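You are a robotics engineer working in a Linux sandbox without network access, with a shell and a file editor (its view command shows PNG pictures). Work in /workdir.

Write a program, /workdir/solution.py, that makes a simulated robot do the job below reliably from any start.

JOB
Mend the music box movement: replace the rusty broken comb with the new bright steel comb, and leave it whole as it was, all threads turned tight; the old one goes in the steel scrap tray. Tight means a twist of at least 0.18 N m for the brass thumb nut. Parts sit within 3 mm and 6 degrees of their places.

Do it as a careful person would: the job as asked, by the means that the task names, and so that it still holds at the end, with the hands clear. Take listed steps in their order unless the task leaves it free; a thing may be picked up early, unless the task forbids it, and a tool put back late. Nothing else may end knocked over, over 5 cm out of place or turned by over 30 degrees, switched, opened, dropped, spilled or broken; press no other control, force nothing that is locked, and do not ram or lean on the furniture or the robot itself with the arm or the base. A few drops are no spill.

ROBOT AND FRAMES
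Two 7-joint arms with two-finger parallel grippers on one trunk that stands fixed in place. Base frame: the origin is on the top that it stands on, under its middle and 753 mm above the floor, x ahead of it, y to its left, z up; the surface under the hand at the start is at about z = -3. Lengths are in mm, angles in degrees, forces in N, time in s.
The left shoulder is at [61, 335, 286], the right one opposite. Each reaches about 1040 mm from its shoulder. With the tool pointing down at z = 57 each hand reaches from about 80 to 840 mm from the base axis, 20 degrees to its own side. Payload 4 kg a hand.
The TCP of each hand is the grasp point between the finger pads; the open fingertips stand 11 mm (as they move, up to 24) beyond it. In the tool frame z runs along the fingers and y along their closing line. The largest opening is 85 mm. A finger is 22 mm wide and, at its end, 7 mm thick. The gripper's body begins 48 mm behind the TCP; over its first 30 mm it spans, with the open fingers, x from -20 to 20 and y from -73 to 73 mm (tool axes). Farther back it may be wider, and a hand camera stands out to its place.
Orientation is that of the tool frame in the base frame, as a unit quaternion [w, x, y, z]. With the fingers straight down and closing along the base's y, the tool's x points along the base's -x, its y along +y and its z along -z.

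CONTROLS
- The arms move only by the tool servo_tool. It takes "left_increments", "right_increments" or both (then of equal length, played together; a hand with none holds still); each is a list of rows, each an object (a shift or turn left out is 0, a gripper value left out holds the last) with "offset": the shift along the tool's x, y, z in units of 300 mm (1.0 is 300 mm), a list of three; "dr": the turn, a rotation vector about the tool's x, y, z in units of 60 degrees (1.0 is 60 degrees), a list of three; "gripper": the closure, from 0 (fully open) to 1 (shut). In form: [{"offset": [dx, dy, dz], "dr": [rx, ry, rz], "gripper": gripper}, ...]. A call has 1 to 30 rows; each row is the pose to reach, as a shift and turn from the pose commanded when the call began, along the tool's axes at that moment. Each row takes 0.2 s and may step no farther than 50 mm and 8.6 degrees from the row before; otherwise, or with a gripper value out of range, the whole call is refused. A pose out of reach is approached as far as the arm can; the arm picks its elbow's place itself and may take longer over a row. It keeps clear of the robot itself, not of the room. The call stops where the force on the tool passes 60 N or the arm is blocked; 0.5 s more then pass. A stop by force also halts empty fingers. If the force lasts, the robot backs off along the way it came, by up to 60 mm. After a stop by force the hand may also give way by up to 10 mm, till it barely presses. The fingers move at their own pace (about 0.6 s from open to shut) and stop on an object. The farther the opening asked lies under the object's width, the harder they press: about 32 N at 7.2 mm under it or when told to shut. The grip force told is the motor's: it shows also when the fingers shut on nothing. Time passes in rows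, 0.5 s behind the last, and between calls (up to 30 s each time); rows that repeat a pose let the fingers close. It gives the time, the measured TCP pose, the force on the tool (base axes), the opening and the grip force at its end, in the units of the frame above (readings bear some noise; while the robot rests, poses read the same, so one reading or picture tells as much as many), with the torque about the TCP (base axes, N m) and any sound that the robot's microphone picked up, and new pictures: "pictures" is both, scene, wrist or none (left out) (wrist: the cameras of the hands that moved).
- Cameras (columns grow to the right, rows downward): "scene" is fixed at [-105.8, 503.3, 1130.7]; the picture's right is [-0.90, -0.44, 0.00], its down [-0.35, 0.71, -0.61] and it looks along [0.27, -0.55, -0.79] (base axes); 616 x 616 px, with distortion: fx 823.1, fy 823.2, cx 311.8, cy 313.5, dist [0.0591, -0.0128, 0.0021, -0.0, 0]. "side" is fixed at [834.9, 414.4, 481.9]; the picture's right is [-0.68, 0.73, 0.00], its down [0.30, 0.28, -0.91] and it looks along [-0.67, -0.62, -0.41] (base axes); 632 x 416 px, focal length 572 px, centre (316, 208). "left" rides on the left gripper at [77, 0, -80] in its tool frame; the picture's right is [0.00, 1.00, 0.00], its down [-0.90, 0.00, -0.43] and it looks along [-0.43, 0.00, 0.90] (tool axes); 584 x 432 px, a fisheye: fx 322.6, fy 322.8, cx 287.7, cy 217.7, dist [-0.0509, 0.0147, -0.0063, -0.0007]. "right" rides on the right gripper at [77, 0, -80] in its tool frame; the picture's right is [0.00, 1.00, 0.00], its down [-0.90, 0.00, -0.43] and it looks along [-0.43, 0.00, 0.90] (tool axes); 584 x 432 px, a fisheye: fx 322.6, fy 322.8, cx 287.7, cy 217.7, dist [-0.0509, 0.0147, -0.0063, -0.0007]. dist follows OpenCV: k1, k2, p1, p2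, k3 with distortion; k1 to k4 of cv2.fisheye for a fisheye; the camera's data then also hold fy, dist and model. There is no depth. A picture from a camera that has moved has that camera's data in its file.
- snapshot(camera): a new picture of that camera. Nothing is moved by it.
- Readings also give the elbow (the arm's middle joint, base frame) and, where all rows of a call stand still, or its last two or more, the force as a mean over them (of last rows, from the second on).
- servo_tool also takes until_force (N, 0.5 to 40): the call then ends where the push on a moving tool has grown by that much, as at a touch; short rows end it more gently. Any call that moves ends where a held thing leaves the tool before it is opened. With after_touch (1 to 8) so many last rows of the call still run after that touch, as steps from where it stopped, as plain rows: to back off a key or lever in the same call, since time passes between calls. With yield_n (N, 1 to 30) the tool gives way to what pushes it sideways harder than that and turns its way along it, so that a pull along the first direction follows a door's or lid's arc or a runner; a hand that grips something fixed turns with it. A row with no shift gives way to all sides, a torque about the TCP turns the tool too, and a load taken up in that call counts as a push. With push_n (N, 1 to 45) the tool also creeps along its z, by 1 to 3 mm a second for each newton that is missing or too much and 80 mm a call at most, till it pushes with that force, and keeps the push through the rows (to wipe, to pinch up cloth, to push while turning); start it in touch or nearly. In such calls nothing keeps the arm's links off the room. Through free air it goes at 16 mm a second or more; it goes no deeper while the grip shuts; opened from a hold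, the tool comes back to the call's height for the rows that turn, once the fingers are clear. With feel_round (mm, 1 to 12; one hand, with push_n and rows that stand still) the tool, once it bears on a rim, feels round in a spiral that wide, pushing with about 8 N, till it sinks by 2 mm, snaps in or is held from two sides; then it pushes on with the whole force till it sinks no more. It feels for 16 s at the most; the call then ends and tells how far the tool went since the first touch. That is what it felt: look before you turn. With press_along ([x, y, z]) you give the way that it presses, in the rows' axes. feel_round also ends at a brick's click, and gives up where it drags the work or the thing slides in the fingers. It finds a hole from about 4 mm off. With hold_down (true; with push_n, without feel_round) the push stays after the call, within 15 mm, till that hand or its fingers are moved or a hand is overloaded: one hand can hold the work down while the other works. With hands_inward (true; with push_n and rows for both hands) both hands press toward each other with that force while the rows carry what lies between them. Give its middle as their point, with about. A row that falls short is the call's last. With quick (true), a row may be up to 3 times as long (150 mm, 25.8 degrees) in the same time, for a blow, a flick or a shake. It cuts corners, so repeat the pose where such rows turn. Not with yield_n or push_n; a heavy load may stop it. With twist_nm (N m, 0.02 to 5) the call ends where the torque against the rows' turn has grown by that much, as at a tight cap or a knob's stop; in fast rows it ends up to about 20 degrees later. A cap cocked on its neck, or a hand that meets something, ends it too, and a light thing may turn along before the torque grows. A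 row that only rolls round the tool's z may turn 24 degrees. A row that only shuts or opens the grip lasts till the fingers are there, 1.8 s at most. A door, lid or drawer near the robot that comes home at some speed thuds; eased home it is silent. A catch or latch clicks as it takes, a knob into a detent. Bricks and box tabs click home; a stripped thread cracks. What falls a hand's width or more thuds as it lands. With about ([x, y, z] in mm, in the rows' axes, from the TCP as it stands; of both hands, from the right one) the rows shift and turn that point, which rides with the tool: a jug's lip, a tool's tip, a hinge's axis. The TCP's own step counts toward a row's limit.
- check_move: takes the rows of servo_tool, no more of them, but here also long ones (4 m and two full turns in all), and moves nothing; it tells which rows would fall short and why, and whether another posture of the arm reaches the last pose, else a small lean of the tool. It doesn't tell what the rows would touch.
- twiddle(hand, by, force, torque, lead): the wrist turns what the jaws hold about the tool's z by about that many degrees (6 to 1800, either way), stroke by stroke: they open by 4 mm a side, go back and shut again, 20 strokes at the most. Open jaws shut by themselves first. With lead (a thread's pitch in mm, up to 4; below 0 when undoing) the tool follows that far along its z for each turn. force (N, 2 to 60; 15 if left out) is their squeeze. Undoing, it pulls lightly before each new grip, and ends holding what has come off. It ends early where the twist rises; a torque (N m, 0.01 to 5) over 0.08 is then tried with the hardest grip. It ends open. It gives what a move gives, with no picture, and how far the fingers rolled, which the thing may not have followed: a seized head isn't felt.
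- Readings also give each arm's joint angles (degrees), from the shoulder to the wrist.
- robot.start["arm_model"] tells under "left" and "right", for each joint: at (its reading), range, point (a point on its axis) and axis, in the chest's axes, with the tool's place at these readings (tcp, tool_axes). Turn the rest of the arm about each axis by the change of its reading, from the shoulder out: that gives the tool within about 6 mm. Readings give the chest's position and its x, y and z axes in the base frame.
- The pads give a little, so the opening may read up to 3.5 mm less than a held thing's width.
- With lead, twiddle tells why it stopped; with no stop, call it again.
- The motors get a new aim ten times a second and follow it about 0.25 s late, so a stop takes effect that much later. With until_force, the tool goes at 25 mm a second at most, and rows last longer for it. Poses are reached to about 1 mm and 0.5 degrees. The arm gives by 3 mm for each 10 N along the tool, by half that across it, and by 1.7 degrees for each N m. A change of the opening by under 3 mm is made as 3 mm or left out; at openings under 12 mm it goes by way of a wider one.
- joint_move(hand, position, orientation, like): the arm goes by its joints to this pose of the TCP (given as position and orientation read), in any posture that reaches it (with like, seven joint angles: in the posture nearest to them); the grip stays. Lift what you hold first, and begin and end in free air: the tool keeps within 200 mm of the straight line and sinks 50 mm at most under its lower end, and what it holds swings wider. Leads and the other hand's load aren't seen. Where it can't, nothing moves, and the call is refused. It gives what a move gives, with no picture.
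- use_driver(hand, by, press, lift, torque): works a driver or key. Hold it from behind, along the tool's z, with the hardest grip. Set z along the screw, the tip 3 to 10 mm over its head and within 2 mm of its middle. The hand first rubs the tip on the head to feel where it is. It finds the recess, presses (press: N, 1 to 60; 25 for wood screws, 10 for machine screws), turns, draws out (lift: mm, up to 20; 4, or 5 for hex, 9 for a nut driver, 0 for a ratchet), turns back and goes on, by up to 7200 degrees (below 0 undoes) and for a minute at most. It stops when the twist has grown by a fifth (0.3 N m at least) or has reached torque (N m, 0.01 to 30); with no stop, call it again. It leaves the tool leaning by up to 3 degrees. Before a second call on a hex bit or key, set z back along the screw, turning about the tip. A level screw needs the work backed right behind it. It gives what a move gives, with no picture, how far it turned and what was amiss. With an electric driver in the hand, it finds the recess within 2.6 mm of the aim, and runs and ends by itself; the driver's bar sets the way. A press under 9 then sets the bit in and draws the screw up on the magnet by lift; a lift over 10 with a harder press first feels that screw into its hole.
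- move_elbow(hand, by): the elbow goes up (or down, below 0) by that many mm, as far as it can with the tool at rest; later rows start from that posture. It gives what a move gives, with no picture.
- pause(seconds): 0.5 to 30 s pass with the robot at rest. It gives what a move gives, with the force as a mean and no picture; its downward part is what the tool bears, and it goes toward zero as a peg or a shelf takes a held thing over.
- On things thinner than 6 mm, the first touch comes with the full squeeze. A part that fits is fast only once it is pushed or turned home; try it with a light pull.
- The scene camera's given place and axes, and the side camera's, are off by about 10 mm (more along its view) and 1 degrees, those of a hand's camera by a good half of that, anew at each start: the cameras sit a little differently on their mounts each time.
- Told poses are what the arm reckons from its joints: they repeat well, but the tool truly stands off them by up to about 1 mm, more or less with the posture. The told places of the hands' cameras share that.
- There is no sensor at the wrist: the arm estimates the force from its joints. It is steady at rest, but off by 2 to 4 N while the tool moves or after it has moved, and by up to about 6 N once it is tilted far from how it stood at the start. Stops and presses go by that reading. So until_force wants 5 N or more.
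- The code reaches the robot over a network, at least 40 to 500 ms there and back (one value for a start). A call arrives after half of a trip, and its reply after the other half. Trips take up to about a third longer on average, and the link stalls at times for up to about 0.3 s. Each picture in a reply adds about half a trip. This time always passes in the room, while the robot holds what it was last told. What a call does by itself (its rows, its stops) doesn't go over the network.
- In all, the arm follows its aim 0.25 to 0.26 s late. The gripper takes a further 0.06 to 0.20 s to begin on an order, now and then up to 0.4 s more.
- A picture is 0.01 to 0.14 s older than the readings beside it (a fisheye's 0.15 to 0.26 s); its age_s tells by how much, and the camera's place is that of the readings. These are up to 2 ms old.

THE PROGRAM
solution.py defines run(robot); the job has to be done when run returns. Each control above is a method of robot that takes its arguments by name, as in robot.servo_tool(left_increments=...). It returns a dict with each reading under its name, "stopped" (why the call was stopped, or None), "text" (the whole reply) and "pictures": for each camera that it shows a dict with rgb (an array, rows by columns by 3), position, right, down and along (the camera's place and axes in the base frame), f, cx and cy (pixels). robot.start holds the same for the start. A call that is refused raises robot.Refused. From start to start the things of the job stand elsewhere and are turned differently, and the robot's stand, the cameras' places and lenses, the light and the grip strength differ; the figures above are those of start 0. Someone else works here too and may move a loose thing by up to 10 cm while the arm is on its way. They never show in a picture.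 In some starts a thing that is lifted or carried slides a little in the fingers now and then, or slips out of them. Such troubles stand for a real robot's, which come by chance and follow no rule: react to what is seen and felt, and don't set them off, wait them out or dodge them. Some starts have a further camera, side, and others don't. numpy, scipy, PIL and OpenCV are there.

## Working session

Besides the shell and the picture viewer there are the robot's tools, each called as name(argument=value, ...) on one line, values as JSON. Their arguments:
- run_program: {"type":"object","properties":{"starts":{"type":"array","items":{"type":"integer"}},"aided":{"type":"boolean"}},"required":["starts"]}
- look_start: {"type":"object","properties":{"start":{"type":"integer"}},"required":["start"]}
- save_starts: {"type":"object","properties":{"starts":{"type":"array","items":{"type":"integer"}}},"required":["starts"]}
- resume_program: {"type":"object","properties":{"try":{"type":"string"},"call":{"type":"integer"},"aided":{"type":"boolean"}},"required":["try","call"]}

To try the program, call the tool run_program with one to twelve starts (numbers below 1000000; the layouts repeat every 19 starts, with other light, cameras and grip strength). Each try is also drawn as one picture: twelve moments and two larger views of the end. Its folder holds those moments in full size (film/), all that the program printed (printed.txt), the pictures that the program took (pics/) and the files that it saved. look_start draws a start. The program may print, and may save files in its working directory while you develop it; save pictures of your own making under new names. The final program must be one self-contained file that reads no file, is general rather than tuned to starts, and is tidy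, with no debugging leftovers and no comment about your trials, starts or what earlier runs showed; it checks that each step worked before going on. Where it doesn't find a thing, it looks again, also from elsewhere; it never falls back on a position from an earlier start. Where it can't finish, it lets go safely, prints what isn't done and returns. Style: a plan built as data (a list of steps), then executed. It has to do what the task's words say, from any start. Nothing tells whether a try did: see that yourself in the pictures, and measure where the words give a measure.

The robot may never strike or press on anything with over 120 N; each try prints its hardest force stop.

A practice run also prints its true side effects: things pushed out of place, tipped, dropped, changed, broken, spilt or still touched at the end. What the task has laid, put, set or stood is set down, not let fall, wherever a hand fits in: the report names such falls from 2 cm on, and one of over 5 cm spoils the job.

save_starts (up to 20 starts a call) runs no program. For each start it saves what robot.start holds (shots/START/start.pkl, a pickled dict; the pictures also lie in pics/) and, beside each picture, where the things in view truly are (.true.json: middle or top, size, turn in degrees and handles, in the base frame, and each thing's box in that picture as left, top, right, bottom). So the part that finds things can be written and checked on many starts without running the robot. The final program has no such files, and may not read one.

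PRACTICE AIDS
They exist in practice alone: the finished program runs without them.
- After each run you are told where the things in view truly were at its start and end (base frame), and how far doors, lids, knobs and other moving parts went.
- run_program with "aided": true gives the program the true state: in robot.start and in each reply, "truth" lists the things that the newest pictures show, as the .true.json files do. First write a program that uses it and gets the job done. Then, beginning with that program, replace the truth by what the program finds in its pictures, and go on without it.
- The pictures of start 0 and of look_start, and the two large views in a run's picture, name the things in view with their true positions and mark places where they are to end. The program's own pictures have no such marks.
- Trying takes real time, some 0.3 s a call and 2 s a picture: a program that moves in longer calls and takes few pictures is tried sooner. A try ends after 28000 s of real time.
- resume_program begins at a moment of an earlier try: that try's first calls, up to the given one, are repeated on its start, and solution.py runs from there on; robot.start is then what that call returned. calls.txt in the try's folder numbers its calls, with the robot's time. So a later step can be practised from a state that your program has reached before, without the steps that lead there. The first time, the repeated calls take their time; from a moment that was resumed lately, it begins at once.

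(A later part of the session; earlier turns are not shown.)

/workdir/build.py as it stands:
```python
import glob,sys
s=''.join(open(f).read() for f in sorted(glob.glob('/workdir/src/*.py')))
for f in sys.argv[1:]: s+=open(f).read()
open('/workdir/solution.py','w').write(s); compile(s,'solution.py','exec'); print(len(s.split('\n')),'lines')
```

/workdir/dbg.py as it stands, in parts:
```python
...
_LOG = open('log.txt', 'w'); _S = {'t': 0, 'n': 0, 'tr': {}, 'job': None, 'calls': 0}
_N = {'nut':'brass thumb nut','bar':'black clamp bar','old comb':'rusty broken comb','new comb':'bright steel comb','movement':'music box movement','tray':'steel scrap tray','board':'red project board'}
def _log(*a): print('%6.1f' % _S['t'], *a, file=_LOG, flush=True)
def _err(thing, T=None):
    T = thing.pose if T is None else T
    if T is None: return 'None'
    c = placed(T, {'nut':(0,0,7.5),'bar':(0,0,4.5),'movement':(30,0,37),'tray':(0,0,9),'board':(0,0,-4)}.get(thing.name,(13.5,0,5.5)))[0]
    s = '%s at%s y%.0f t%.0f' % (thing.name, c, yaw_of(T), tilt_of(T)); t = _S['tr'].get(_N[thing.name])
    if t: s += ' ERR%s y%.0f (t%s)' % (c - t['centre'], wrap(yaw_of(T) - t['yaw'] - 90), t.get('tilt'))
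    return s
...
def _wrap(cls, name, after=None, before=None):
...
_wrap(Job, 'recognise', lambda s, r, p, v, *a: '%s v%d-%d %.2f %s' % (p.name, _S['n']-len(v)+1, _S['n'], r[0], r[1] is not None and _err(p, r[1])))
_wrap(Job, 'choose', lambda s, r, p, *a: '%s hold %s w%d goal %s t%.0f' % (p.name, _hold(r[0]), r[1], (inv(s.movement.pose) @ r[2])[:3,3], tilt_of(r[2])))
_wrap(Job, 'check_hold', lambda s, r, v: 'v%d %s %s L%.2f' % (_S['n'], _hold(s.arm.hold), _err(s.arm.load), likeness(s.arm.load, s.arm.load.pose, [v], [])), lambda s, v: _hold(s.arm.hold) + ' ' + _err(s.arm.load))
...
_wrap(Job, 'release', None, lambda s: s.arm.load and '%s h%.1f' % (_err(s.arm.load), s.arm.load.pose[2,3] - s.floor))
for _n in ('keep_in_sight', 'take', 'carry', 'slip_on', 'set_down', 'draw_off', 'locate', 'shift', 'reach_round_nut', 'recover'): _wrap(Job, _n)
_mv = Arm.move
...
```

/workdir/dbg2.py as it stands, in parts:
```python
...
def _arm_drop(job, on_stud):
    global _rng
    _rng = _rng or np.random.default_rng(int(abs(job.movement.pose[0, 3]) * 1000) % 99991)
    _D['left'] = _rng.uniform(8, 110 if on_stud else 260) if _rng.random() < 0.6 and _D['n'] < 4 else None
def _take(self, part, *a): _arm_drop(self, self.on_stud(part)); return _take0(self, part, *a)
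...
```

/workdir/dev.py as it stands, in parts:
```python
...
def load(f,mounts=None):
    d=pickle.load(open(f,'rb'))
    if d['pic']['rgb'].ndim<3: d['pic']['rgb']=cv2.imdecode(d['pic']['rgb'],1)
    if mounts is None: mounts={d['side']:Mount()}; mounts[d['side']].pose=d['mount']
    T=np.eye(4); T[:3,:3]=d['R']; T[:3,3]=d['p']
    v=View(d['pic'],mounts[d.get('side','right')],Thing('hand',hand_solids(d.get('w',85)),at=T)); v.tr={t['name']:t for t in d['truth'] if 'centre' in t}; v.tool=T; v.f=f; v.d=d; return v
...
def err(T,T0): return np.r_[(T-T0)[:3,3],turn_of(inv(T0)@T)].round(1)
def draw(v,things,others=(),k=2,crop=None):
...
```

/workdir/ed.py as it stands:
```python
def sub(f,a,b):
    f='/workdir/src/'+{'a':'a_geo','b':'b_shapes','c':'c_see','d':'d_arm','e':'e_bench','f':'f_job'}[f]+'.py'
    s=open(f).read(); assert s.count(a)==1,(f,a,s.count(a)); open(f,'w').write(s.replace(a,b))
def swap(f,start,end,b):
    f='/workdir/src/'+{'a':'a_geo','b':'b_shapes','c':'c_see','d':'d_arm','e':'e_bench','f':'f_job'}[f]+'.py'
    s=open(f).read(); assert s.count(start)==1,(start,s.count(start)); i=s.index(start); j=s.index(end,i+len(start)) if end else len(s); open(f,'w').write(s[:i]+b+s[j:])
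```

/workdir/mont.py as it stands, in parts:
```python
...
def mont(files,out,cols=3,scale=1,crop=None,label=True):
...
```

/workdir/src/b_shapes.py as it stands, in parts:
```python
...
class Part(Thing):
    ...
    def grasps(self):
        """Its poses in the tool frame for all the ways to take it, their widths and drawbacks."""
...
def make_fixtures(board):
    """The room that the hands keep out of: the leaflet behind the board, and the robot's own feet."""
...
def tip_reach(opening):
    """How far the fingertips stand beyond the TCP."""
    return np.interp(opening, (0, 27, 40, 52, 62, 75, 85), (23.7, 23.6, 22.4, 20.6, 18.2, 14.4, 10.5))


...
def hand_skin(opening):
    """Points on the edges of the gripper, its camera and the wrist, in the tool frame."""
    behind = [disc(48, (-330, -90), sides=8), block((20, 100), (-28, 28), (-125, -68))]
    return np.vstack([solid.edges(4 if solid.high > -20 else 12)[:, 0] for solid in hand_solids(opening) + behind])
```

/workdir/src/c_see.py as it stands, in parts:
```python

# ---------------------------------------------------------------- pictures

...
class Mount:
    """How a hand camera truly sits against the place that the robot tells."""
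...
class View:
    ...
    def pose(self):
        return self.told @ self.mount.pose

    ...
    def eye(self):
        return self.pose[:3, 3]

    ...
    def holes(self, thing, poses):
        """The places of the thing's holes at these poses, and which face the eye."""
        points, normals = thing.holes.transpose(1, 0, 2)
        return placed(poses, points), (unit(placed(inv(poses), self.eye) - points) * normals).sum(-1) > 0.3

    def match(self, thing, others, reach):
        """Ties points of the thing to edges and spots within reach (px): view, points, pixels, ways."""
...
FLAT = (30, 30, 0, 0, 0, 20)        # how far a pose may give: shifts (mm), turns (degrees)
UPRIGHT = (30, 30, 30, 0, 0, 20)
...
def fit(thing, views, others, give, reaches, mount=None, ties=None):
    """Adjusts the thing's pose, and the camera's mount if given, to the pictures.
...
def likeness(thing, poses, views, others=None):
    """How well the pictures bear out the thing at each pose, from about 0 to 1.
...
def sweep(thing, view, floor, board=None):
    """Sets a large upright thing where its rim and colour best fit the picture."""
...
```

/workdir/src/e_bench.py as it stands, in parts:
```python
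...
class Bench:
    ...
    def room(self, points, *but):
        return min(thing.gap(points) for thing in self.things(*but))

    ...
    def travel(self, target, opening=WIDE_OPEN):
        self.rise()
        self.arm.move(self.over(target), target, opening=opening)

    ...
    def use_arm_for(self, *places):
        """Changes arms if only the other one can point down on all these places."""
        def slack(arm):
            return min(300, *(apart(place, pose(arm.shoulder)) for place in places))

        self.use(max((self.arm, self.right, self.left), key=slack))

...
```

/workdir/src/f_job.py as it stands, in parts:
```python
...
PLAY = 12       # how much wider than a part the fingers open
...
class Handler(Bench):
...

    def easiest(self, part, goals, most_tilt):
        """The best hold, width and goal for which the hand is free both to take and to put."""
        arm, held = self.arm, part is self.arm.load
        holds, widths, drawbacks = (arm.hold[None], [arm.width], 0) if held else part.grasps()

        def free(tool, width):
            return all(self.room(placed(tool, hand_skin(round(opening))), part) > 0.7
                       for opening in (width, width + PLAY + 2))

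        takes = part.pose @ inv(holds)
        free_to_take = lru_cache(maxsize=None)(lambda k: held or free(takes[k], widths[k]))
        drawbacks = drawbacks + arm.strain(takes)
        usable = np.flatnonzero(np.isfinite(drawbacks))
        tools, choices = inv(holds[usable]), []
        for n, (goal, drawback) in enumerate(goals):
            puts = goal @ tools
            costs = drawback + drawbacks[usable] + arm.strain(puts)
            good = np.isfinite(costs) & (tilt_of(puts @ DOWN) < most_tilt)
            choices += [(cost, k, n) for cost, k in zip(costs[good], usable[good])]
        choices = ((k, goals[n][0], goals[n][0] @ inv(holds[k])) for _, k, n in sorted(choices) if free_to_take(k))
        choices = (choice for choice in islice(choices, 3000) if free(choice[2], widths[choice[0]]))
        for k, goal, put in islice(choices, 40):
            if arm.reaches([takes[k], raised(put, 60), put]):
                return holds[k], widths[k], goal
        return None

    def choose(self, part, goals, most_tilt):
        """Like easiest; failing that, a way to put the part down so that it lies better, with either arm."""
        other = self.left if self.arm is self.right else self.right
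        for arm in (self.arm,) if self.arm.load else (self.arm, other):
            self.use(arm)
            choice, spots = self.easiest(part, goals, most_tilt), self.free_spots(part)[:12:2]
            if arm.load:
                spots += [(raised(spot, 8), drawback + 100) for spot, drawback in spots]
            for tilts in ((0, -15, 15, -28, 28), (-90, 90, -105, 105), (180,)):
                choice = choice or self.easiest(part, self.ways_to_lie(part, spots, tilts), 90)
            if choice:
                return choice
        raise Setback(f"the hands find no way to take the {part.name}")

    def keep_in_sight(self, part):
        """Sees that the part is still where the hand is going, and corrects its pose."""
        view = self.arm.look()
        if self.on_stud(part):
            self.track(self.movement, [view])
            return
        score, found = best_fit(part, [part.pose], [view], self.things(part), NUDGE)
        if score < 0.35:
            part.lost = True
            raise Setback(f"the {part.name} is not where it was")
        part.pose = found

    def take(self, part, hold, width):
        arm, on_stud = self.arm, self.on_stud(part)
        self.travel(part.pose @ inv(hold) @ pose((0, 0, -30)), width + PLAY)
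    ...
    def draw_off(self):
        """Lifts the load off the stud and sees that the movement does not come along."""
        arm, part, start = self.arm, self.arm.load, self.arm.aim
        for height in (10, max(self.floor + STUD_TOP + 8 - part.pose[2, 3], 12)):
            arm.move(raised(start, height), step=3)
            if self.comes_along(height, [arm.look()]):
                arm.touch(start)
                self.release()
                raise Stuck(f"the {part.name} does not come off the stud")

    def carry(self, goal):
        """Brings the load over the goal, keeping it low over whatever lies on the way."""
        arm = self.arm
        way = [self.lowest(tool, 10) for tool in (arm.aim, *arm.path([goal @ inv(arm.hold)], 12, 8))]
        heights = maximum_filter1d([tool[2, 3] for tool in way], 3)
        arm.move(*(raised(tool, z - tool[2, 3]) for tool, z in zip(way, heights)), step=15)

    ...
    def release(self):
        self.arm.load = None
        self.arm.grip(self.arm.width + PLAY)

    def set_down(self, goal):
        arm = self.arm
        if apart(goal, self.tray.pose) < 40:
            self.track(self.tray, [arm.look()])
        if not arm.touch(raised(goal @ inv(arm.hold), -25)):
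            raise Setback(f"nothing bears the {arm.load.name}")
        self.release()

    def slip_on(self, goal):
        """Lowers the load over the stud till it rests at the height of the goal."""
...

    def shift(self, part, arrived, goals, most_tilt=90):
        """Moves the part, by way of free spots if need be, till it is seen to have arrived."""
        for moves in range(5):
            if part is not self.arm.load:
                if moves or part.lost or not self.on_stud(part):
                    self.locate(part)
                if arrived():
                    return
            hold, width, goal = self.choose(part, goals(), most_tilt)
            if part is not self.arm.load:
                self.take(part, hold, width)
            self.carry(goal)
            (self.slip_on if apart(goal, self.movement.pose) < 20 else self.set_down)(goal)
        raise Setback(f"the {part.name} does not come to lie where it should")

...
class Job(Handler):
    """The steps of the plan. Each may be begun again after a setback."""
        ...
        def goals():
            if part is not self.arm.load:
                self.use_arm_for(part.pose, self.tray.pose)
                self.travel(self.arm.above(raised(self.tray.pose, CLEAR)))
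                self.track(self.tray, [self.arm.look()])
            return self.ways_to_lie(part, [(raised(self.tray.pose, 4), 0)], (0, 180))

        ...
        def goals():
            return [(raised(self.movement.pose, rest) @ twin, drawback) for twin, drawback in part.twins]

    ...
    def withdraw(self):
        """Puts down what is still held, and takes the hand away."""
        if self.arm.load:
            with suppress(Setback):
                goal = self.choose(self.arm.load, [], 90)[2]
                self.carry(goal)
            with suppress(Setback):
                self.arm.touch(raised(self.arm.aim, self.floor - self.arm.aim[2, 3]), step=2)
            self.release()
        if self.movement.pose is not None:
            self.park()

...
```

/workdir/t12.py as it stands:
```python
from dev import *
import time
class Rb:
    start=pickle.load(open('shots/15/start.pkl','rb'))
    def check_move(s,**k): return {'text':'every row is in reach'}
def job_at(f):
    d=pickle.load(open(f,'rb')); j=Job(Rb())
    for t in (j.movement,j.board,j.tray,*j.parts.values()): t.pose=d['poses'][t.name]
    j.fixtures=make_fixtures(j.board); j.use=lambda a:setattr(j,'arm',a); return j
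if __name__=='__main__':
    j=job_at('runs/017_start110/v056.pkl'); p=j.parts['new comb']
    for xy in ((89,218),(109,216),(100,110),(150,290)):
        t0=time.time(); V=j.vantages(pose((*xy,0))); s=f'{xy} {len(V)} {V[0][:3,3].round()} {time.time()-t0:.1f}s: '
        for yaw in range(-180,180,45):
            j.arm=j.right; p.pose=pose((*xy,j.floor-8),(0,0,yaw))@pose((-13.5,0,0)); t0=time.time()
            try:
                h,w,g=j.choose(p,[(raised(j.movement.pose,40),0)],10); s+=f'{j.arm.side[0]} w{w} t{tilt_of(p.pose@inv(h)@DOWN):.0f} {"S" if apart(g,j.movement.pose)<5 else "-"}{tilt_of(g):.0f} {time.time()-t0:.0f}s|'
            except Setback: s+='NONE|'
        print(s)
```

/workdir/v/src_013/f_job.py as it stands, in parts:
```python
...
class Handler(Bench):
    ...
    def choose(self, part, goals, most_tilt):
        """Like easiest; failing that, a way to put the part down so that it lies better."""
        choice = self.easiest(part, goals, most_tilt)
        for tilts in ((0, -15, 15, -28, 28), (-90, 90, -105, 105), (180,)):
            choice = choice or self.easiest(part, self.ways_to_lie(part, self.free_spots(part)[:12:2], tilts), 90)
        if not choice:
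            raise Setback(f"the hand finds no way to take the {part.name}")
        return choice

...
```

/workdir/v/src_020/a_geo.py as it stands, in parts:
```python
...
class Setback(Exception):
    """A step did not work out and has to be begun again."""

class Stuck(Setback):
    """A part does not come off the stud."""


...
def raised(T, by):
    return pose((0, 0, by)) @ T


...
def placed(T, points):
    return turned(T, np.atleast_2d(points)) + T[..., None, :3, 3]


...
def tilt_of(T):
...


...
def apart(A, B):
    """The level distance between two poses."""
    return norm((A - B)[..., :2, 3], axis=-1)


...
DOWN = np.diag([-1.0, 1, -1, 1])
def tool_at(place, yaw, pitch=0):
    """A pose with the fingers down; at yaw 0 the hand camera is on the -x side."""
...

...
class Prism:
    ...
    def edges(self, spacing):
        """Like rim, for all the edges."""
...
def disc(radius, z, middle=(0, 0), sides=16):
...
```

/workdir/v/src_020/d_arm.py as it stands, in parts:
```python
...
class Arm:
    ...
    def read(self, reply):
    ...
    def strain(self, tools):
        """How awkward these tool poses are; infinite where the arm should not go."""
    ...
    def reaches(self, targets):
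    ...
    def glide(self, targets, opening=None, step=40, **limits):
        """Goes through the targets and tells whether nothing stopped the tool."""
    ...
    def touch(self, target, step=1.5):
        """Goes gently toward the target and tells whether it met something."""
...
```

```bash
cd /workdir && python - <<'E'
from ed import *
sub('f','''    def easiest(self, part, goals, most_tilt):''','''    def hand_free(self, tool, width, part):
        """Whether the hand, shut to the width or opened round the part, is clear of everything else."""
        return all(self.room(placed(tool, hand_skin(round(opening))), part) > 0.7
                   for opening in (width, width + PLAY + 2))

    def easiest(self, part, goals, most_tilt):''')
sub('f','''

        def free(tool, width):
            return all(self.room(placed(tool, hand_skin(round(opening))), part) > 0.7
                       for opening in (width, width + PLAY + 2))

        takes''','''
        takes''')
sub('f','held or free(takes[k], widths[k]))','held or self.hand_free(takes[k], widths[k], part))')
sub('f','if free(choice[2], widths[choice[0]]))','if self.hand_free(choice[2], widths[choice[0]], part))')
sub('f','''        raise Setback(f"the hands find no way to take the {part.name}")
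''','''        return None

    def ways_out(self, part):
        """Short level shifts that are open to the part, first those after which most grips are free."""
        holds, widths, drawbacks = part.grasps()
        takes = part.pose @ inv(holds)
        plain = np.argsort(drawbacks + 2 * tilt_of(takes @ DOWN))[:60]
        outline = placed(raised(part.pose, 2), part.edges[:, 0])
        ways = [pose(way) for way in disc(22, (0, 0)).corners
                if self.room(np.vstack([outline + share * way for share in (0.3, 0.6, 1)]), part) > -1]
        return sorted(ways, key=lambda way: -sum(self.hand_free(way @ takes[k], widths[k], part) for k in plain))

    def drag_clear(self, part):
        """Slides a part that the fingers cannot get round out from under their shut tips."""
        self.use_arm_for(part.pose)
        arm, top = self.arm, placed(part.pose, part.edges[:, 0])[:, 2].max()
        spots = placed(part.pose, [(0, y, part.height / 2) for y in np.unique(part.holes[:, 0, 1])])
        tools = [tool_at((x, y, top), yaw, pitch) @ pose((0, 0, -tip_reach(0)))
                 for (x, y, _), yaw, pitch in product(spots, range(0, 360, 20), range(-30, 31, 15))]
        tools = sorted(tools, key=lambda tool: arm.strain(tool) + apart(tool, part.pose))
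        free = ((tool, way) for way, tool in product(self.ways_out(part), tools) if np.isfinite(arm.strain(tool))
                and all(self.room(placed(T, hand_skin(0)), part) > 1 for T in (raised(tool, 15), tool, way @ tool)))
        for tool, way in islice(free, 20):
            if arm.reaches([tool, way @ tool]):
                self.travel(raised(tool, 15), 0)
                if arm.touch(raised(tool, -8)):
                    arm.glide([raised(arm.aim, -3), way @ raised(arm.aim, -3)], step=3, until_force=25)
                return
        raise Setback(f"the hands find no way to take the {part.name}")
''')
swap('f','            hold, width, goal = self.choose(part, goals(), most_tilt)','            if part is not self.arm.load:\n                self.take','''            choice = self.choose(part, goals(), most_tilt)
            if not choice:
                self.let_go() if self.arm.load else self.drag_clear(part)
                continue
            hold, width, goal = choice
''')
sub('f','''    def set_down(self, goal):''','''    def let_go(self):
        """Sets the load down on whatever is under it."""
        with suppress(Setback):
            self.arm.touch(raised(self.arm.aim, self.floor - self.arm.aim[2, 3]), step=2)
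        self.arm.load.lost = True if self.arm.load else None
        self.release()

    def set_down(self, goal):''')
swap('f','''        with suppress(Setback):
            self.arm.touch(raised(self.arm.aim, self.floor - self.arm.aim[2, 3]), step=2)
        self.arm.load.lost''','        self.release()\n\n    def set_down','''        self.arm.touch(raised(self.arm.aim, self.floor - self.arm.aim[2, 3]), step=2)
''')
swap('f','''        if self.arm.load:
            with suppress(Setback):
                goal = self.choose''','        if self.movement.pose is not None:','''        with suppress(Setback):
            choice = self.arm.load and self.choose(self.arm.load, [], 90)
            if choice:
                self.carry(choice[2])
        if self.arm.load:
            self.let_go()
''')
sub('f','''                self.let_go() if self.arm.load else self.drag_clear(part)
                continue
            hold, width, goal = choice
            if part is not self.arm.load:
                self.take(part, hold, width)
            self.carry(goal)
            (self.slip_on if apart(goal, self.movement.pose) < 20 else self.set_down)(goal)
''','''                self.transfer(part, *choice)
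            elif self.arm.load:
                self.let_go()
            else:
                self.drag_clear(part)
''')
sub('f','''            if not choice:
                self.transfer''','''            if choice:
                self.transfer''')
sub('f','''    def shift(self''','''    def transfer(self, part, hold, width, goal):
        if part is not self.arm.load:
            self.take(part, hold, width)
        self.carry(goal)
        if apart(goal, self.movement.pose) < 20:
            self.slip_on(goal)
        else:
            self.set_down(goal)

    def shift(self''')
sub('f','round out from under their shut tips','round into the open, under their shut tips')
sub('f','raise Stuck(','raise Setback(')
swap('a','class Stuck(Setback):','# ------','')
E
sed -i "s/_wrap(Job, 'choose', lambda s, r, p, \*a: '%s hold/_wrap(Job, 'choose', lambda s, r, p, *a: r and '%s hold/; s/'reach_round_nut', 'recover')/'reach_round_nut', 'recover', 'let_go')/" dbg.py
cat >> dbg.py <<'E'
_wrap(Job, 'drag_clear', lambda s, r, p: 'done', lambda s, p: 'SETBACK drag ' + _err(p))
E
cat > res.py <<'E'
# res.py run_dir view_no plan_index : writes dbg3.py, which restores the program's knowledge at that look; prints the call number
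import sys,pickle,re,glob
d,n,k=sys.argv[1],int(sys.argv[2]),int(sys.argv[3]); last=int(sys.argv[4]) if len(sys.argv)>4 else 99
mounts={}
for f in sorted(glob.glob(f'runs/{d}/v*.pkl'))[:n]:
    v=pickle.load(open(f,'rb')); mounts[v['side']]=v['mount'].tolist()
    if f.endswith('v005.pkl'): home=v['poses']['movement'].tolist()
L=open(f'runs/{d}/log.txt').read(); i=L.index(f'. look {n}\n'); m=list(re.finditer(r' #(\d+) \[',L[:i]))[-1]
print('call',int(m.group(1))+len(re.findall(r'\. (look|check)',L[m.end():i]))+1)
open('dbg3.py','w').write(f'''
_init3 = Job.__init__
def _i3(self, robot):
    _init3(self, robot)
    P = {({a:b.tolist() for a,b in v['poses'].items()})}
    for t in (self.movement, self.board, self.tray, *self.parts.values()): t.pose = np.array(P[t.name])
    for name in {v['lost']}: self.parts[name].lost = True
    for side, M in {mounts}.items(): a = getattr(self, side); a.mount.pose = np.array(M); a.calibrated = True
    self.arm = self.{v['side']}; self.fixtures = make_fixtures(self.board); self.home = np.array({home})
    if {v['load']!r}: self.arm.load = self.parts[{v['load']!r}]; self.arm.hold = np.array({v['hold'].tolist() if v['hold'] is not None else 0}); self.arm.width = round(self.arm.opening); self.arm.idle_twists = [0]
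Job.__init__ = _i3
PLAN = PLAN[{k}:{last}]
''')
E
python res.py 019_start110 63 8 9; python build.py dbg.py dbg3.py
```

```text
call 251
1582 lines
```

resume_program(try="019_start110", call=251, aided=true)

```text
start 110: the program ran to its end; ended at 621 s after 63 calls; force stops 0; side effects: none; picture: runs/021_start110/film.png
truly, at the start (base frame, mm): music box movement middle [250.0, -21.0, 45.0], turned -94.0 degrees; bright steel comb middle [161.0, 218.0, 10.0], turned -72.0 degrees; black clamp bar middle [220.0, -19.0, 63.0], turned -94.0 degrees; brass thumb nut middle [220.0, -19.0, 75.0], turned -94.0 degrees; rusty broken comb middle [234.0, -20.0, 53.0], turned -94.0 degrees; steel scrap tray top [217.0, -209.0, 12.0], turned -94.0 degrees; music box movement leaflet middle [465.0, -107.0, 132.0], turned -94.0 degrees; green model mill middle [666.0, 227.0, 74.0], turned 86.0 degrees; red model lodge middle [659.0, 114.0, 72.0], turned 86.0 degrees; yellow model bakery middle [637.0, -209.0, 69.0], turned 86.0 degrees; blue model chapel middle [630.0, -322.0, 81.0], turned 86.0 degrees; steel scrap tray middle [217.0, -209.0, 17.0], turned -94.0 degrees; black light hub middle [648.0, -48.0, 34.0], turned 86.0 degrees; red project board middle [250.0, -21.0, 4.0], turned -94.0 degrees; white plug middle [759.0, 150.0, 15.0], turned 86.0 degrees; white plug middle [744.0, -84.0, 15.0], turned 86.0 degrees
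truly, at the end (base frame, mm): music box movement middle [250.0, -22.0, 45.0], turned -93.0 degrees; bright steel comb middle [233.0, -22.0, 53.0], turned -93.0 degrees; black clamp bar middle [309.0, 116.0, 12.0], turned -3.0 degrees; brass thumb nut middle [231.0, 141.0, 15.0], turned -47.0 degrees; rusty broken comb middle [218.0, -210.0, 17.0], turned 176.0 degrees; steel scrap tray top [217.0, -209.0, 12.0], turned -94.0 degrees
The comb is replaced and the nut is tight.
```

```bash
cd /workdir && grep -v -E '\. look|settle miss' runs/021_start110/log.txt | sed -E 's/ J \[[^]]*\]//' | cut -c1-150 | awk '/SETBACK drag/{p=10} p>0{print; p--; next} !/   \. /{print}' | head -40
```

```text
   0.0 carry_out ==== put_on ('new comb',) #0
 491.7 recognise new comb v1-2 0.83 new comb at[270.5 107.8  13. ] y41 t0 ERR[ 0.5 -0.2 -0. ] y-0 (t0) (0s)
 514.7 choose None (2s)
 514.7 drag_clear SETBACK drag new comb at[270.5 107.8  13. ] y41 t0 ERR[ 0.5 -0.2 -0. ] y-0 (t0)
 514.7    . check every row is in reach
 518.3    . l #12 [260.1  99.5  57.1] y120 t0 F [0.9 1.5 1.2] Tz -0.03 w 0.0 g27 
 521.6    . l #13 [259.6  99.   42.6] y120 t0 F [ 1.5 -0.1  1.7] Tz -0.07 w 0.0 g27 until_force 
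 524.4    . l #14 [242.8  90.7  42.2] y120 t0 F [3.5 2.1 8.2] Tz -0.11 w 0.0 g24 until_force 
 524.4 drag_clear done (0s)
 526.4    . l #15 [239.6  90.8 133.2] y120 t0 F [1.1 0.  0.5] Tz -0.29 w 0.0 g27 
 528.0    . l #16 [261.4  99.2 112.4] y140 t0 F [0.1 0.5 2.8] Tz -0.13 w 85.1 g0 
 531.0    . l #18 [261.2  99.2 111.8] y80 t0 F [-0.6  1.9  1.5] Tz -0.32 w 85.1 g0 
 531.0 recognise new comb v3-4 0.87 new comb at[251.9  99.7  12.8] y41 t0 ERR[-0.1 -0.3 -0.2] y0 (t0) (0s)
 531.0 choose new comb hold [ 7.  13.5 22.6] p-0.0 w49 goal [  89.  -132.1    0. ] t0 (0s)
 558.7 release new comb at[ 311.9 -165.5   12.9] y-34 t0 ERR[-0.1  0.5 -0.1] y0 (t0) h-0.3
 568.1 recognise new comb v7-8 0.85 new comb at[ 311.2 -165.8   13.3] y-34 t0 ERR[-0.8  0.2  0.3] y0 (t0) (0s)
 568.1 choose new comb hold [ 7.   0.  22.1] p-0.0 w52 goal [ 0. -0. 40.] t0 (0s)
 587.1 check_hold [ 6.8  0.  21.9] p0.0 new comb at[233.3 -20.6  96.7] y-4 t0 ERR[0.3 0.4 0.7] y-1 (t0)
 587.1 check_hold v11 [ 6.8  0.  21.9] p2.9 new comb at[233.  -20.6  97.4] y-4 t3 ERR[-0.   0.4  1.4] y-1 (t0) L0.62 (0s)
 587.1 track movement at[250.  -22.5  44.8] y-4 t0 ERR[ 1.  -0.5 -0.2] y-1 (t0) L0.92 (0s)
 598.1 release new comb at[233.2 -21.5  54.3] y-4 t0 ERR[0.2 0.5 1.3] y-1 (t3) h41.0
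 608.5 track movement at[249.4 -22.2  44.8] y-4 t0 ERR[-0.6 -0.2 -0.2] y-1 (t0) L0.90 (0s)
 608.5 recognise new comb v12-13 0.82 new comb at[232.6 -21.7  54.1] y-4 t0 ERR[-0.4  0.3  1.1] y-1 (t0) (0s)
 608.5 carry_out ==== withdraw () #60
```

```bash
cd /workdir && sed -i 's/_rng.random() < 0.6 and/_rng.random() < 0.45 and/' dbg2.py && python build.py dbg.py dbg2.py
```

```text
1598 lines
```

run_program(starts=[296,297,298,299,300,301,302,294], aided=true)

```text
start 296: the program ran to its end; ended at 773 s after 449 calls; force stops 0; side effects: none; picture: runs/022_start296/film.png
truly, at the start (base frame, mm): music box movement middle [232.0, -17.0, 41.0], turned -103.0 degrees; bright steel comb middle [271.0, 154.0, 9.0], turned -121.0 degrees; black clamp bar middle [203.0, -11.0, 59.0], turned -103.0 degrees; brass thumb nut middle [203.0, -11.0, 71.0], turned -103.0 degrees; rusty broken comb middle [216.0, -14.0, 49.0], turned -103.0 degrees; steel scrap tray top [170.0, -198.0, 8.0], turned -103.0 degrees; music box movement leaflet middle [453.0, -57.0, 128.0], turned -103.0 degrees; red model lodge middle [657.0, 52.0, 68.0], turned 77.0 degrees; green model mill middle [682.0, 162.0, 70.0], turned 77.0 degrees; yellow model bakery middle [585.0, -264.0, 65.0], turned 77.0 degrees; blue model chapel middle [560.0, -374.0, 77.0], turned 77.0 degrees; red project board middle [232.0, -17.0, 0.0], turned -103.0 degrees; black light hub middle [621.0, -106.0, 30.0], turned 77.0 degrees; steel scrap tray middle [170.0, -198.0, 13.0], turned -103.0 degrees
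truly, at the end (base frame, mm): music box movement middle [233.0, -20.0, 41.0], turned -103.0 degrees; bright steel comb middle [217.0, -16.0, 49.0], turned -102.0 degrees; black clamp bar middle [203.0, -13.0, 59.0], turned -103.0 degrees; brass thumb nut middle [204.0, -13.0, 71.0], turned -58.0 degrees; rusty broken comb middle [170.0, -200.0, 13.0], turned 168.0 degrees; steel scrap tray top [170.0, -198.0, 8.0], turned -103.0 degrees
Setback: drop
Setback: the nut has slid in the fingers
The comb is replaced and the nut is tight.

start 297: the program ran to its end; ended at 999 s after 542 calls; force stops 0; side effects: none; picture: runs/022_start297/film.png
truly, at the start (base frame, mm): music box movement middle [258.0, 15.0, 38.0], turned -75.0 degrees; bright steel comb middle [148.0, 209.0, 6.0], turned -18.0 degrees; black clamp bar middle [229.0, 8.0, 56.0], turned -75.0 degrees; brass thumb nut middle [229.0, 8.0, 68.0], turned -75.0 degrees; rusty broken comb middle [242.0, 11.0, 46.0], turned -75.0 degrees; steel scrap tray top [287.0, -173.0, 5.0], turned -75.0 degrees; red model lodge middle [596.0, 298.0, 65.0], turned 105.0 degrees; music box movement leaflet middle [463.0, 96.0, 125.0], turned -75.0 degrees; green model mill middle [568.0, 407.0, 67.0], turned 105.0 degrees; black light hub middle [637.0, 141.0, 27.0], turned 105.0 degrees; steel scrap tray middle [287.0, -173.0, 10.0], turned -75.0 degrees; white plug middle [681.0, 364.0, 8.0], turned 105.0 degrees; white plug middle [725.0, 195.0, 8.0], turned 105.0 degrees; brown project board middle [739.0, 168.0, 12.0], turned 105.0 degrees; white plug middle [740.0, 138.0, 8.0], turned 105.0 degrees; blue model chapel middle [706.0, -125.0, 74.0], turned 105.0 degrees
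truly, at the end (base frame, mm): music box movement middle [258.0, 13.0, 38.0], turned -75.0 degrees; bright steel comb middle [243.0, 9.0, 46.0], turned -76.0 degrees; black clamp bar middle [230.0, 6.0, 56.0], turned -75.0 degrees; brass thumb nut middle [229.0, 6.0, 68.0], turned -91.0 degrees; rusty broken comb middle [288.0, -173.0, 10.0], turned 14.0 degrees; steel scrap tray top [287.0, -174.0, 5.0], turned -75.0 degrees
Setback: drop
Setback: drop
Setback: drop
Setback: drop
The comb is replaced and the nut is tight.

start 298: the program ran to its end; ended at 898 s after 546 calls; force stops 0; side effects: none; picture: runs/022_start298/film.png
truly, at the start (base frame, mm): music box movement middle [260.0, -16.0, 42.0], turned -91.0 degrees; bright steel comb middle [162.0, 196.0, 10.0], turned -139.0 degrees; black clamp bar middle [230.0, -15.0, 60.0], turned -91.0 degrees; brass thumb nut middle [230.0, -15.0, 72.0], turned -91.0 degrees; rusty broken comb middle [244.0, -15.0, 50.0], turned -91.0 degrees; steel scrap tray top [237.0, -205.0, 9.0], turned -91.0 degrees; music box movement leaflet middle [479.0, -19.0, 130.0], turned -91.0 degrees; red model lodge middle [662.0, 139.0, 69.0], turned 89.0 degrees; green model mill middle [664.0, 252.0, 72.0], turned 89.0 degrees; yellow model bakery middle [656.0, -185.0, 67.0], turned 89.0 degrees; steel scrap tray middle [237.0, -205.0, 14.0], turned -91.0 degrees; blue model chapel middle [654.0, -298.0, 79.0], turned 89.0 degrees; red project board middle [260.0, -16.0, 1.0], turned -91.0 degrees; black light hub middle [659.0, -23.0, 31.0], turned 89.0 degrees
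truly, at the end (base frame, mm): music box movement middle [261.0, -17.0, 42.0], turned -91.0 degrees; bright steel comb middle [245.0, -17.0, 50.0], turned -91.0 degrees; black clamp bar middle [231.0, -17.0, 60.0], turned 89.0 degrees; brass thumb nut middle [231.0, -17.0, 72.0], turned -75.0 degrees; rusty broken comb middle [237.0, -206.0, 14.0], turned -91.0 degrees; steel scrap tray top [237.0, -205.0, 9.0], turned -91.0 degrees
Setback: drop
Setback: drop
Setback: drop
Setback: drop
The comb is replaced and the nut is tight.

start 299: the program ran to its end; ended at 1101 s after 670 calls; force stops 0; side effects: none; picture: runs/022_start299/film.png
truly, at the start (base frame, mm): music box movement middle [291.0, 25.0, 45.0], turned -90.0 degrees; bright steel comb middle [194.0, 222.0, 13.0], turned 113.0 degrees; black clamp bar middle [261.0, 25.0, 63.0], turned -90.0 degrees; brass thumb nut middle [261.0, 25.0, 75.0], turned -90.0 degrees; rusty broken comb middle [275.0, 25.0, 53.0], turned -90.0 degrees; steel scrap tray top [273.0, -165.0, 12.0], turned -90.0 degrees; music box movement leaflet middle [510.0, 57.0, 132.0], turned -91.0 degrees; green model mill middle [688.0, 303.0, 74.0], turned 90.0 degrees; red model lodge middle [689.0, 190.0, 72.0], turned 90.0 degrees; steel scrap tray middle [273.0, -165.0, 17.0], turned -90.0 degrees; yellow model bakery middle [691.0, -134.0, 69.0], turned 90.0 degrees; blue model chapel middle [692.0, -247.0, 81.0], turned 90.0 degrees; red project board middle [291.0, 25.0, 4.0], turned -90.0 degrees; black light hub middle [690.0, 28.0, 34.0], turned 90.0 degrees
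truly, at the end (base frame, mm): music box movement middle [290.0, 26.0, 45.0], turned -89.0 degrees; bright steel comb middle [274.0, 25.0, 53.0], turned -90.0 degrees; black clamp bar middle [261.0, 25.0, 63.0], turned -90.0 degrees; brass thumb nut middle [260.0, 25.0, 75.0], turned -32.0 degrees; rusty broken comb middle [273.0, -167.0, 17.0], turned 179.0 degrees; steel scrap tray top [273.0, -165.0, 12.0], turned -90.0 degrees
Setback: drop
Setback: drop
Setback: drop
Setback: drop
Setback: the new comb does not go over the stud
Setback: the new comb does not come off the stud
Setback: the hands find no way to take the new comb
Setback: the nut has slid in the fingers
Setback: the nut has slid in the fingers
Setback: the nut has slid in the fingers
Setback: the nut has slid in the fingers
The comb is replaced and the nut is tight.

start 300: the program ran to its end; ended at 1572 s after 778 calls; force stops 0; side effects: none; picture: runs/022_start300/film.png
truly, at the start (base frame, mm): music box movement middle [250.0, -21.0, 38.0], turned -94.0 degrees; bright steel comb middle [161.0, 218.0, 3.0], turned -72.0 degrees; black clamp bar middle [220.0, -19.0, 56.0], turned -94.0 degrees; brass thumb nut middle [220.0, -19.0, 68.0], turned -94.0 degrees; rusty broken comb middle [234.0, -20.0, 47.0], turned -94.0 degrees; steel scrap tray top [217.0, -209.0, 5.0], turned -94.0 degrees; music box movement leaflet middle [465.0, -107.0, 126.0], turned -94.0 degrees; red model lodge middle [659.0, 114.0, 65.0], turned 86.0 degrees; green model mill middle [666.0, 227.0, 68.0], turned 86.0 degrees; yellow model bakery middle [637.0, -209.0, 63.0], turned 86.0 degrees; blue model chapel middle [630.0, -322.0, 75.0], turned 86.0 degrees; steel scrap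 tray middle [217.0, -209.0, 10.0], turned -94.0 degrees; red project board middle [250.0, -21.0, -3.0], turned -94.0 degrees; black light hub middle [648.0, -48.0, 27.0], turned 86.0 degrees
truly, at the end (base frame, mm): music box movement middle [247.0, -22.0, 38.0], turned -94.0 degrees; bright steel comb middle [231.0, -21.0, 46.0], turned -94.0 degrees; black clamp bar middle [217.0, -20.0, 56.0], turned 86.0 degrees; brass thumb nut middle [217.0, -20.0, 68.0], turned -91.0 degrees; rusty broken comb middle [217.0, -209.0, 11.0], turned -4.0 degrees; steel scrap tray top [217.0, -209.0, 5.0], turned -94.0 degrees
Setback: drop
Setback: the bar is not to be seen
Setback: the bar is not to be seen
Setback: drop
Setback: drop
The comb is replaced and the nut is tight.

start 301: the program ran to its end; ended at 1318 s after 586 calls; force stops 0; side effects: none; picture: runs/022_start301/film.png
truly, at the start (base frame, mm): music box movement middle [249.0, -21.0, 45.0], turned -102.0 degrees; bright steel comb middle [257.0, 182.0, 13.0], turned -108.0 degrees; black clamp bar middle [220.0, -15.0, 63.0], turned -102.0 degrees; brass thumb nut middle [220.0, -14.0, 75.0], turned -102.0 degrees; rusty broken comb middle [233.0, -17.0, 53.0], turned -102.0 degrees; steel scrap tray top [189.0, -202.0, 12.0], turned -102.0 degrees; music box movement leaflet middle [461.0, -73.0, 132.0], turned -102.0 degrees; yellow model bakery middle [604.0, -264.0, 69.0], turned 78.0 degrees; black light hub middle [639.0, -106.0, 34.0], turned 78.0 degrees; blue model chapel middle [580.0, -374.0, 81.0], turned 78.0 degrees; red model lodge middle [673.0, 53.0, 72.0], turned 78.0 degrees; steel scrap tray middle [189.0, -202.0, 17.0], turned -102.0 degrees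; green model mill middle [697.0, 163.0, 74.0], turned 78.0 degrees; red project board middle [249.0, -21.0, 4.0], turned -102.0 degrees; brown project board middle [742.0, -128.0, 19.0], turned 78.0 degrees
truly, at the end (base frame, mm): music box movement middle [249.0, -20.0, 45.0], turned -103.0 degrees; bright steel comb middle [233.0, -16.0, 53.0], turned -102.0 degrees; black clamp bar middle [220.0, -13.0, 63.0], turned -103.0 degrees; brass thumb nut middle [220.0, -14.0, 75.0], turned 92.0 degrees; rusty broken comb middle [188.0, -203.0, 17.0], turned 168.0 degrees; steel scrap tray top [189.0, -202.0, 12.0], turned -102.0 degrees
Setback: drop
Setback: drop
Setback: drop
Setback: drop
The comb is replaced and the nut is tight.

start 302: the program ran to its end; ended at 1175 s after 531 calls; force stops 0; side effects: none; picture: runs/022_start302/film.png
truly, at the start (base frame, mm): music box movement middle [275.0, -58.0, 39.0], turned -100.0 degrees; bright steel comb middle [206.0, 106.0, 9.0], turned -87.0 degrees; black clamp bar middle [246.0, -53.0, 57.0], turned -100.0 degrees; brass thumb nut middle [246.0, -52.0, 69.0], turned -100.0 degrees; rusty broken comb middle [259.0, -55.0, 47.0], turned -100.0 degrees; steel scrap tray top [221.0, -241.0, 6.0], turned -100.0 degrees; music box movement leaflet middle [493.0, -85.0, 127.0], turned -101.0 degrees; blue model chapel middle [619.0, -400.0, 76.0], turned 80.0 degrees; red model lodge middle [697.0, 30.0, 66.0], turned 80.0 degrees; green model mill middle [717.0, 141.0, 69.0], turned 80.0 degrees; yellow model bakery middle [639.0, -289.0, 64.0], turned 80.0 degrees; red project board middle [275.0, -58.0, -2.0], turned -100.0 degrees; black light hub middle [668.0, -129.0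, 28.0], turned 80.0 degrees; white plug middle [707.0, -462.0, 9.0], turned 80.0 degrees; white plug middle [728.0, -348.0, 9.0], turned 80.0 degrees; white plug middle [738.0, -290.0, 9.0], turned 80.0 degrees
truly, at the end (base frame, mm): music box movement middle [274.0, -58.0, 39.0], turned -100.0 degrees; bright steel comb middle [258.0, -55.0, 47.0], turned -100.0 degrees; black clamp bar middle [245.0, -53.0, 57.0], turned -100.0 degrees; brass thumb nut middle [245.0, -53.0, 69.0], turned -74.0 degrees; rusty broken comb middle [221.0, -243.0, 11.0], turned 170.0 degrees; steel scrap tray top [221.0, -241.0, 6.0], turned -100.0 degrees
Setback: drop
Setback: drop
Setback: drop
Setback: the nut has slid in the fingers
The comb is replaced and the nut is tight.

start 294: the program ran to its end; ended at 525 s after 241 calls; force stops 0; side effects: none; picture: runs/022_start294/film.png
truly, at the start (base frame, mm): music box movement middle [299.0, 17.0, 40.0], turned -86.0 degrees; bright steel comb middle [281.0, 180.0, 8.0], turned 165.0 degrees; black clamp bar middle [269.0, 15.0, 58.0], turned -86.0 degrees; brass thumb nut middle [269.0, 15.0, 70.0], turned -86.0 degrees; rusty broken comb middle [283.0, 16.0, 48.0], turned -86.0 degrees; steel scrap tray top [292.0, -174.0, 7.0], turned -86.0 degrees; music box movement leaflet middle [520.0, -3.0, 127.0], turned -88.0 degrees; blue model chapel middle [715.0, -230.0, 76.0], turned 94.0 degrees; red model lodge middle [686.0, 206.0, 67.0], turned 94.0 degrees; red project board middle [299.0, 17.0, -1.0], turned -86.0 degrees; steel scrap tray middle [292.0, -174.0, 12.0], turned -86.0 degrees; green model mill middle [678.0, 319.0, 69.0], turned 94.0 degrees; black light hub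 middle [697.0, 44.0, 29.0], turned 94.0 degrees; white plug middle [809.0, -153.0, 10.0], turned 94.0 degrees; white plug middle [816.0, -269.0, 10.0], turned 94.0 degrees
truly, at the end (base frame, mm): music box movement middle [299.0, 16.0, 40.0], turned -86.0 degrees; bright steel comb middle [281.0, 179.0, 8.0], turned 165.0 degrees; black clamp bar middle [216.0, 253.0, 7.0], turned 4.0 degrees; brass thumb nut middle [315.0, 257.0, 10.0], turned -102.0 degrees; rusty broken comb middle [283.0, 15.0, 48.0], turned -86.0 degrees; steel scrap tray top [292.0, -174.0, 7.0], turned -86.0 degrees
Setback: the pictures of the movement do not agree
Setback: the pictures of the movement do not agree
Setback: the pictures of the movement do not agree
Setback: the pictures of the movement do not agree
Setback: the pictures of the movement do not agree
Setback: the pictures of the movement do not agree
Setback: the pictures of the movement do not agree
Setback: the pictures of the movement do not agree
Setback: the pictures of the movement do not agree
Setback: the pictures of the movement do not agree
Not done: put the old comb in the scrap tray; fit the new comb; fit the clamp bar; put the thumb nut on; run the thumb nut down; tighten the thumb nut; leave the movement in its place; see that the thumb nut is down; see that the old comb is still in the tray
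```

```bash
cd /workdir && n=$(grep -n 'SETBACK in calibrate' runs/022_start294/log.txt | head -1 | cut -d: -f1); grep -m1 '^ *[0-9.]* calibrate' runs/022_start294/log.txt; sed -n "$((n-9)),$((n))p" runs/022_start294/log.txt | cut -c1-150
cat > t21.py <<'E'
from t12 import *
import sys
d,n=sys.argv[1],int(sys.argv[2]); M={'left':Mount(),'right':Mount()}
V=[load(f'runs/{d}/v{k:03d}.pkl',M) for k in range(n,n+3)]; j=job_at(V[0].f); mv=j.movement; ims=[]; ties=[]
for v in V:
    s=copy(mv); sweep(s,v,j.floor,j.board); e0=err(s.pose,mv.pose); fit(s,[v],[],UPRIGHT,(8,4,2)); print(e0,err(s.pose,mv.pose),likeness(s,s.pose,[v],[])); ties+=v.match(s,[],3); ims.append(draw(v,[s],k=1))
T=mv.pose; fit(mv,V,[],FLAT,(30,10,6,3,2),V[0].mount,ties); print(err(mv.pose,T),err(V[0].mount.pose,np.eye(4)),[likeness(mv,mv.pose,[v],[]) for v in V])
mont(ims,'pics/m.png',cols=3)
E
k=$(head -$n runs/022_start294/log.txt | grep 'look' | tail -3 | head -1 | awk '{print $NF}'); python t21.py 022_start294 $k
```

```text
  30.0 calibrate movement at[299.3  16.2  38.5] y3 t0 ERR[ 0.3 -0.8 -1.5] y-1 (t0) L0.83 mount [-1.6  5.3 -0.6] [ 0.4 -0.2  0.2] (5s)
 303.1    . r #148 [ 210.1 -619.8  349.7] y-160 t0 F [ 0.  -0.4  0.7] Tz 0.07 w 84.8 g0 J [-107    5  -48   95    4   82   79] like 
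 307.7    . l #149 [278.7  99.5 249.3] y90 t0 F [2.8 1.4 0.6] Tz -0.03 w 85.1 g0 J [-72 -39 -77 111 -38  82  95] 
 313.1    . l #150 [299.1  15.2 222.8] y93 t0 F [0.7 1.  1.4] Tz 0.07 w 85.1 g0 J [ 28  20 -32 102  12  61  22] like 
 316.9    . l #151 [299.3  15.9 128.6] y3 t25 F [-0.6  1.1  1.5] Tz 0.04 w 85.1 g0 J [  7  51 -57  95  21  68 110] 
 316.9    . look 34
 321.1    . l #153 [269.6  14.5 123.9] y93 t0 F [1.2 2.5 0.5] Tz -0.12 w 85.1 g0 J [ 39  26 -23 114  15  43  15] 
 321.1    . look 35
 324.7    . l #155 [268.9  14.5 123.4] y-177 t0 F [0.  1.  0.6] Tz 0.04 w 85.1 g0 J [ 57  24   1 114   0  42 -59] 
 324.7    . look 36
 324.7 SETBACK in calibrate the pictures of the movement do not agree
[ 1.9  7.   0.   0.   0.  -0.4] [ 2.4  8.  -2.2  0.   0.   0.5] 0.7442398609338091
[-0.6  7.5  0.   0.   0.  -0.4] [ 1.5 10.4 -3.6  0.   0.   0.5] 0.6752128082982721
[-8.8  3.5  0.   0.   0.  -0.4] [-10.8   6.   -3.5   0.    0.    0.2] 0.6601407346593554
[-2.8  2.5  0.   0.   0.   0.1] [ 6.9 -2.8 -5.8  0.8 -0.7  0.2] [np.float64(0.6665654057448726), np.float64(0.6802493248887086), np.float64(0.6407247599334093)]
```

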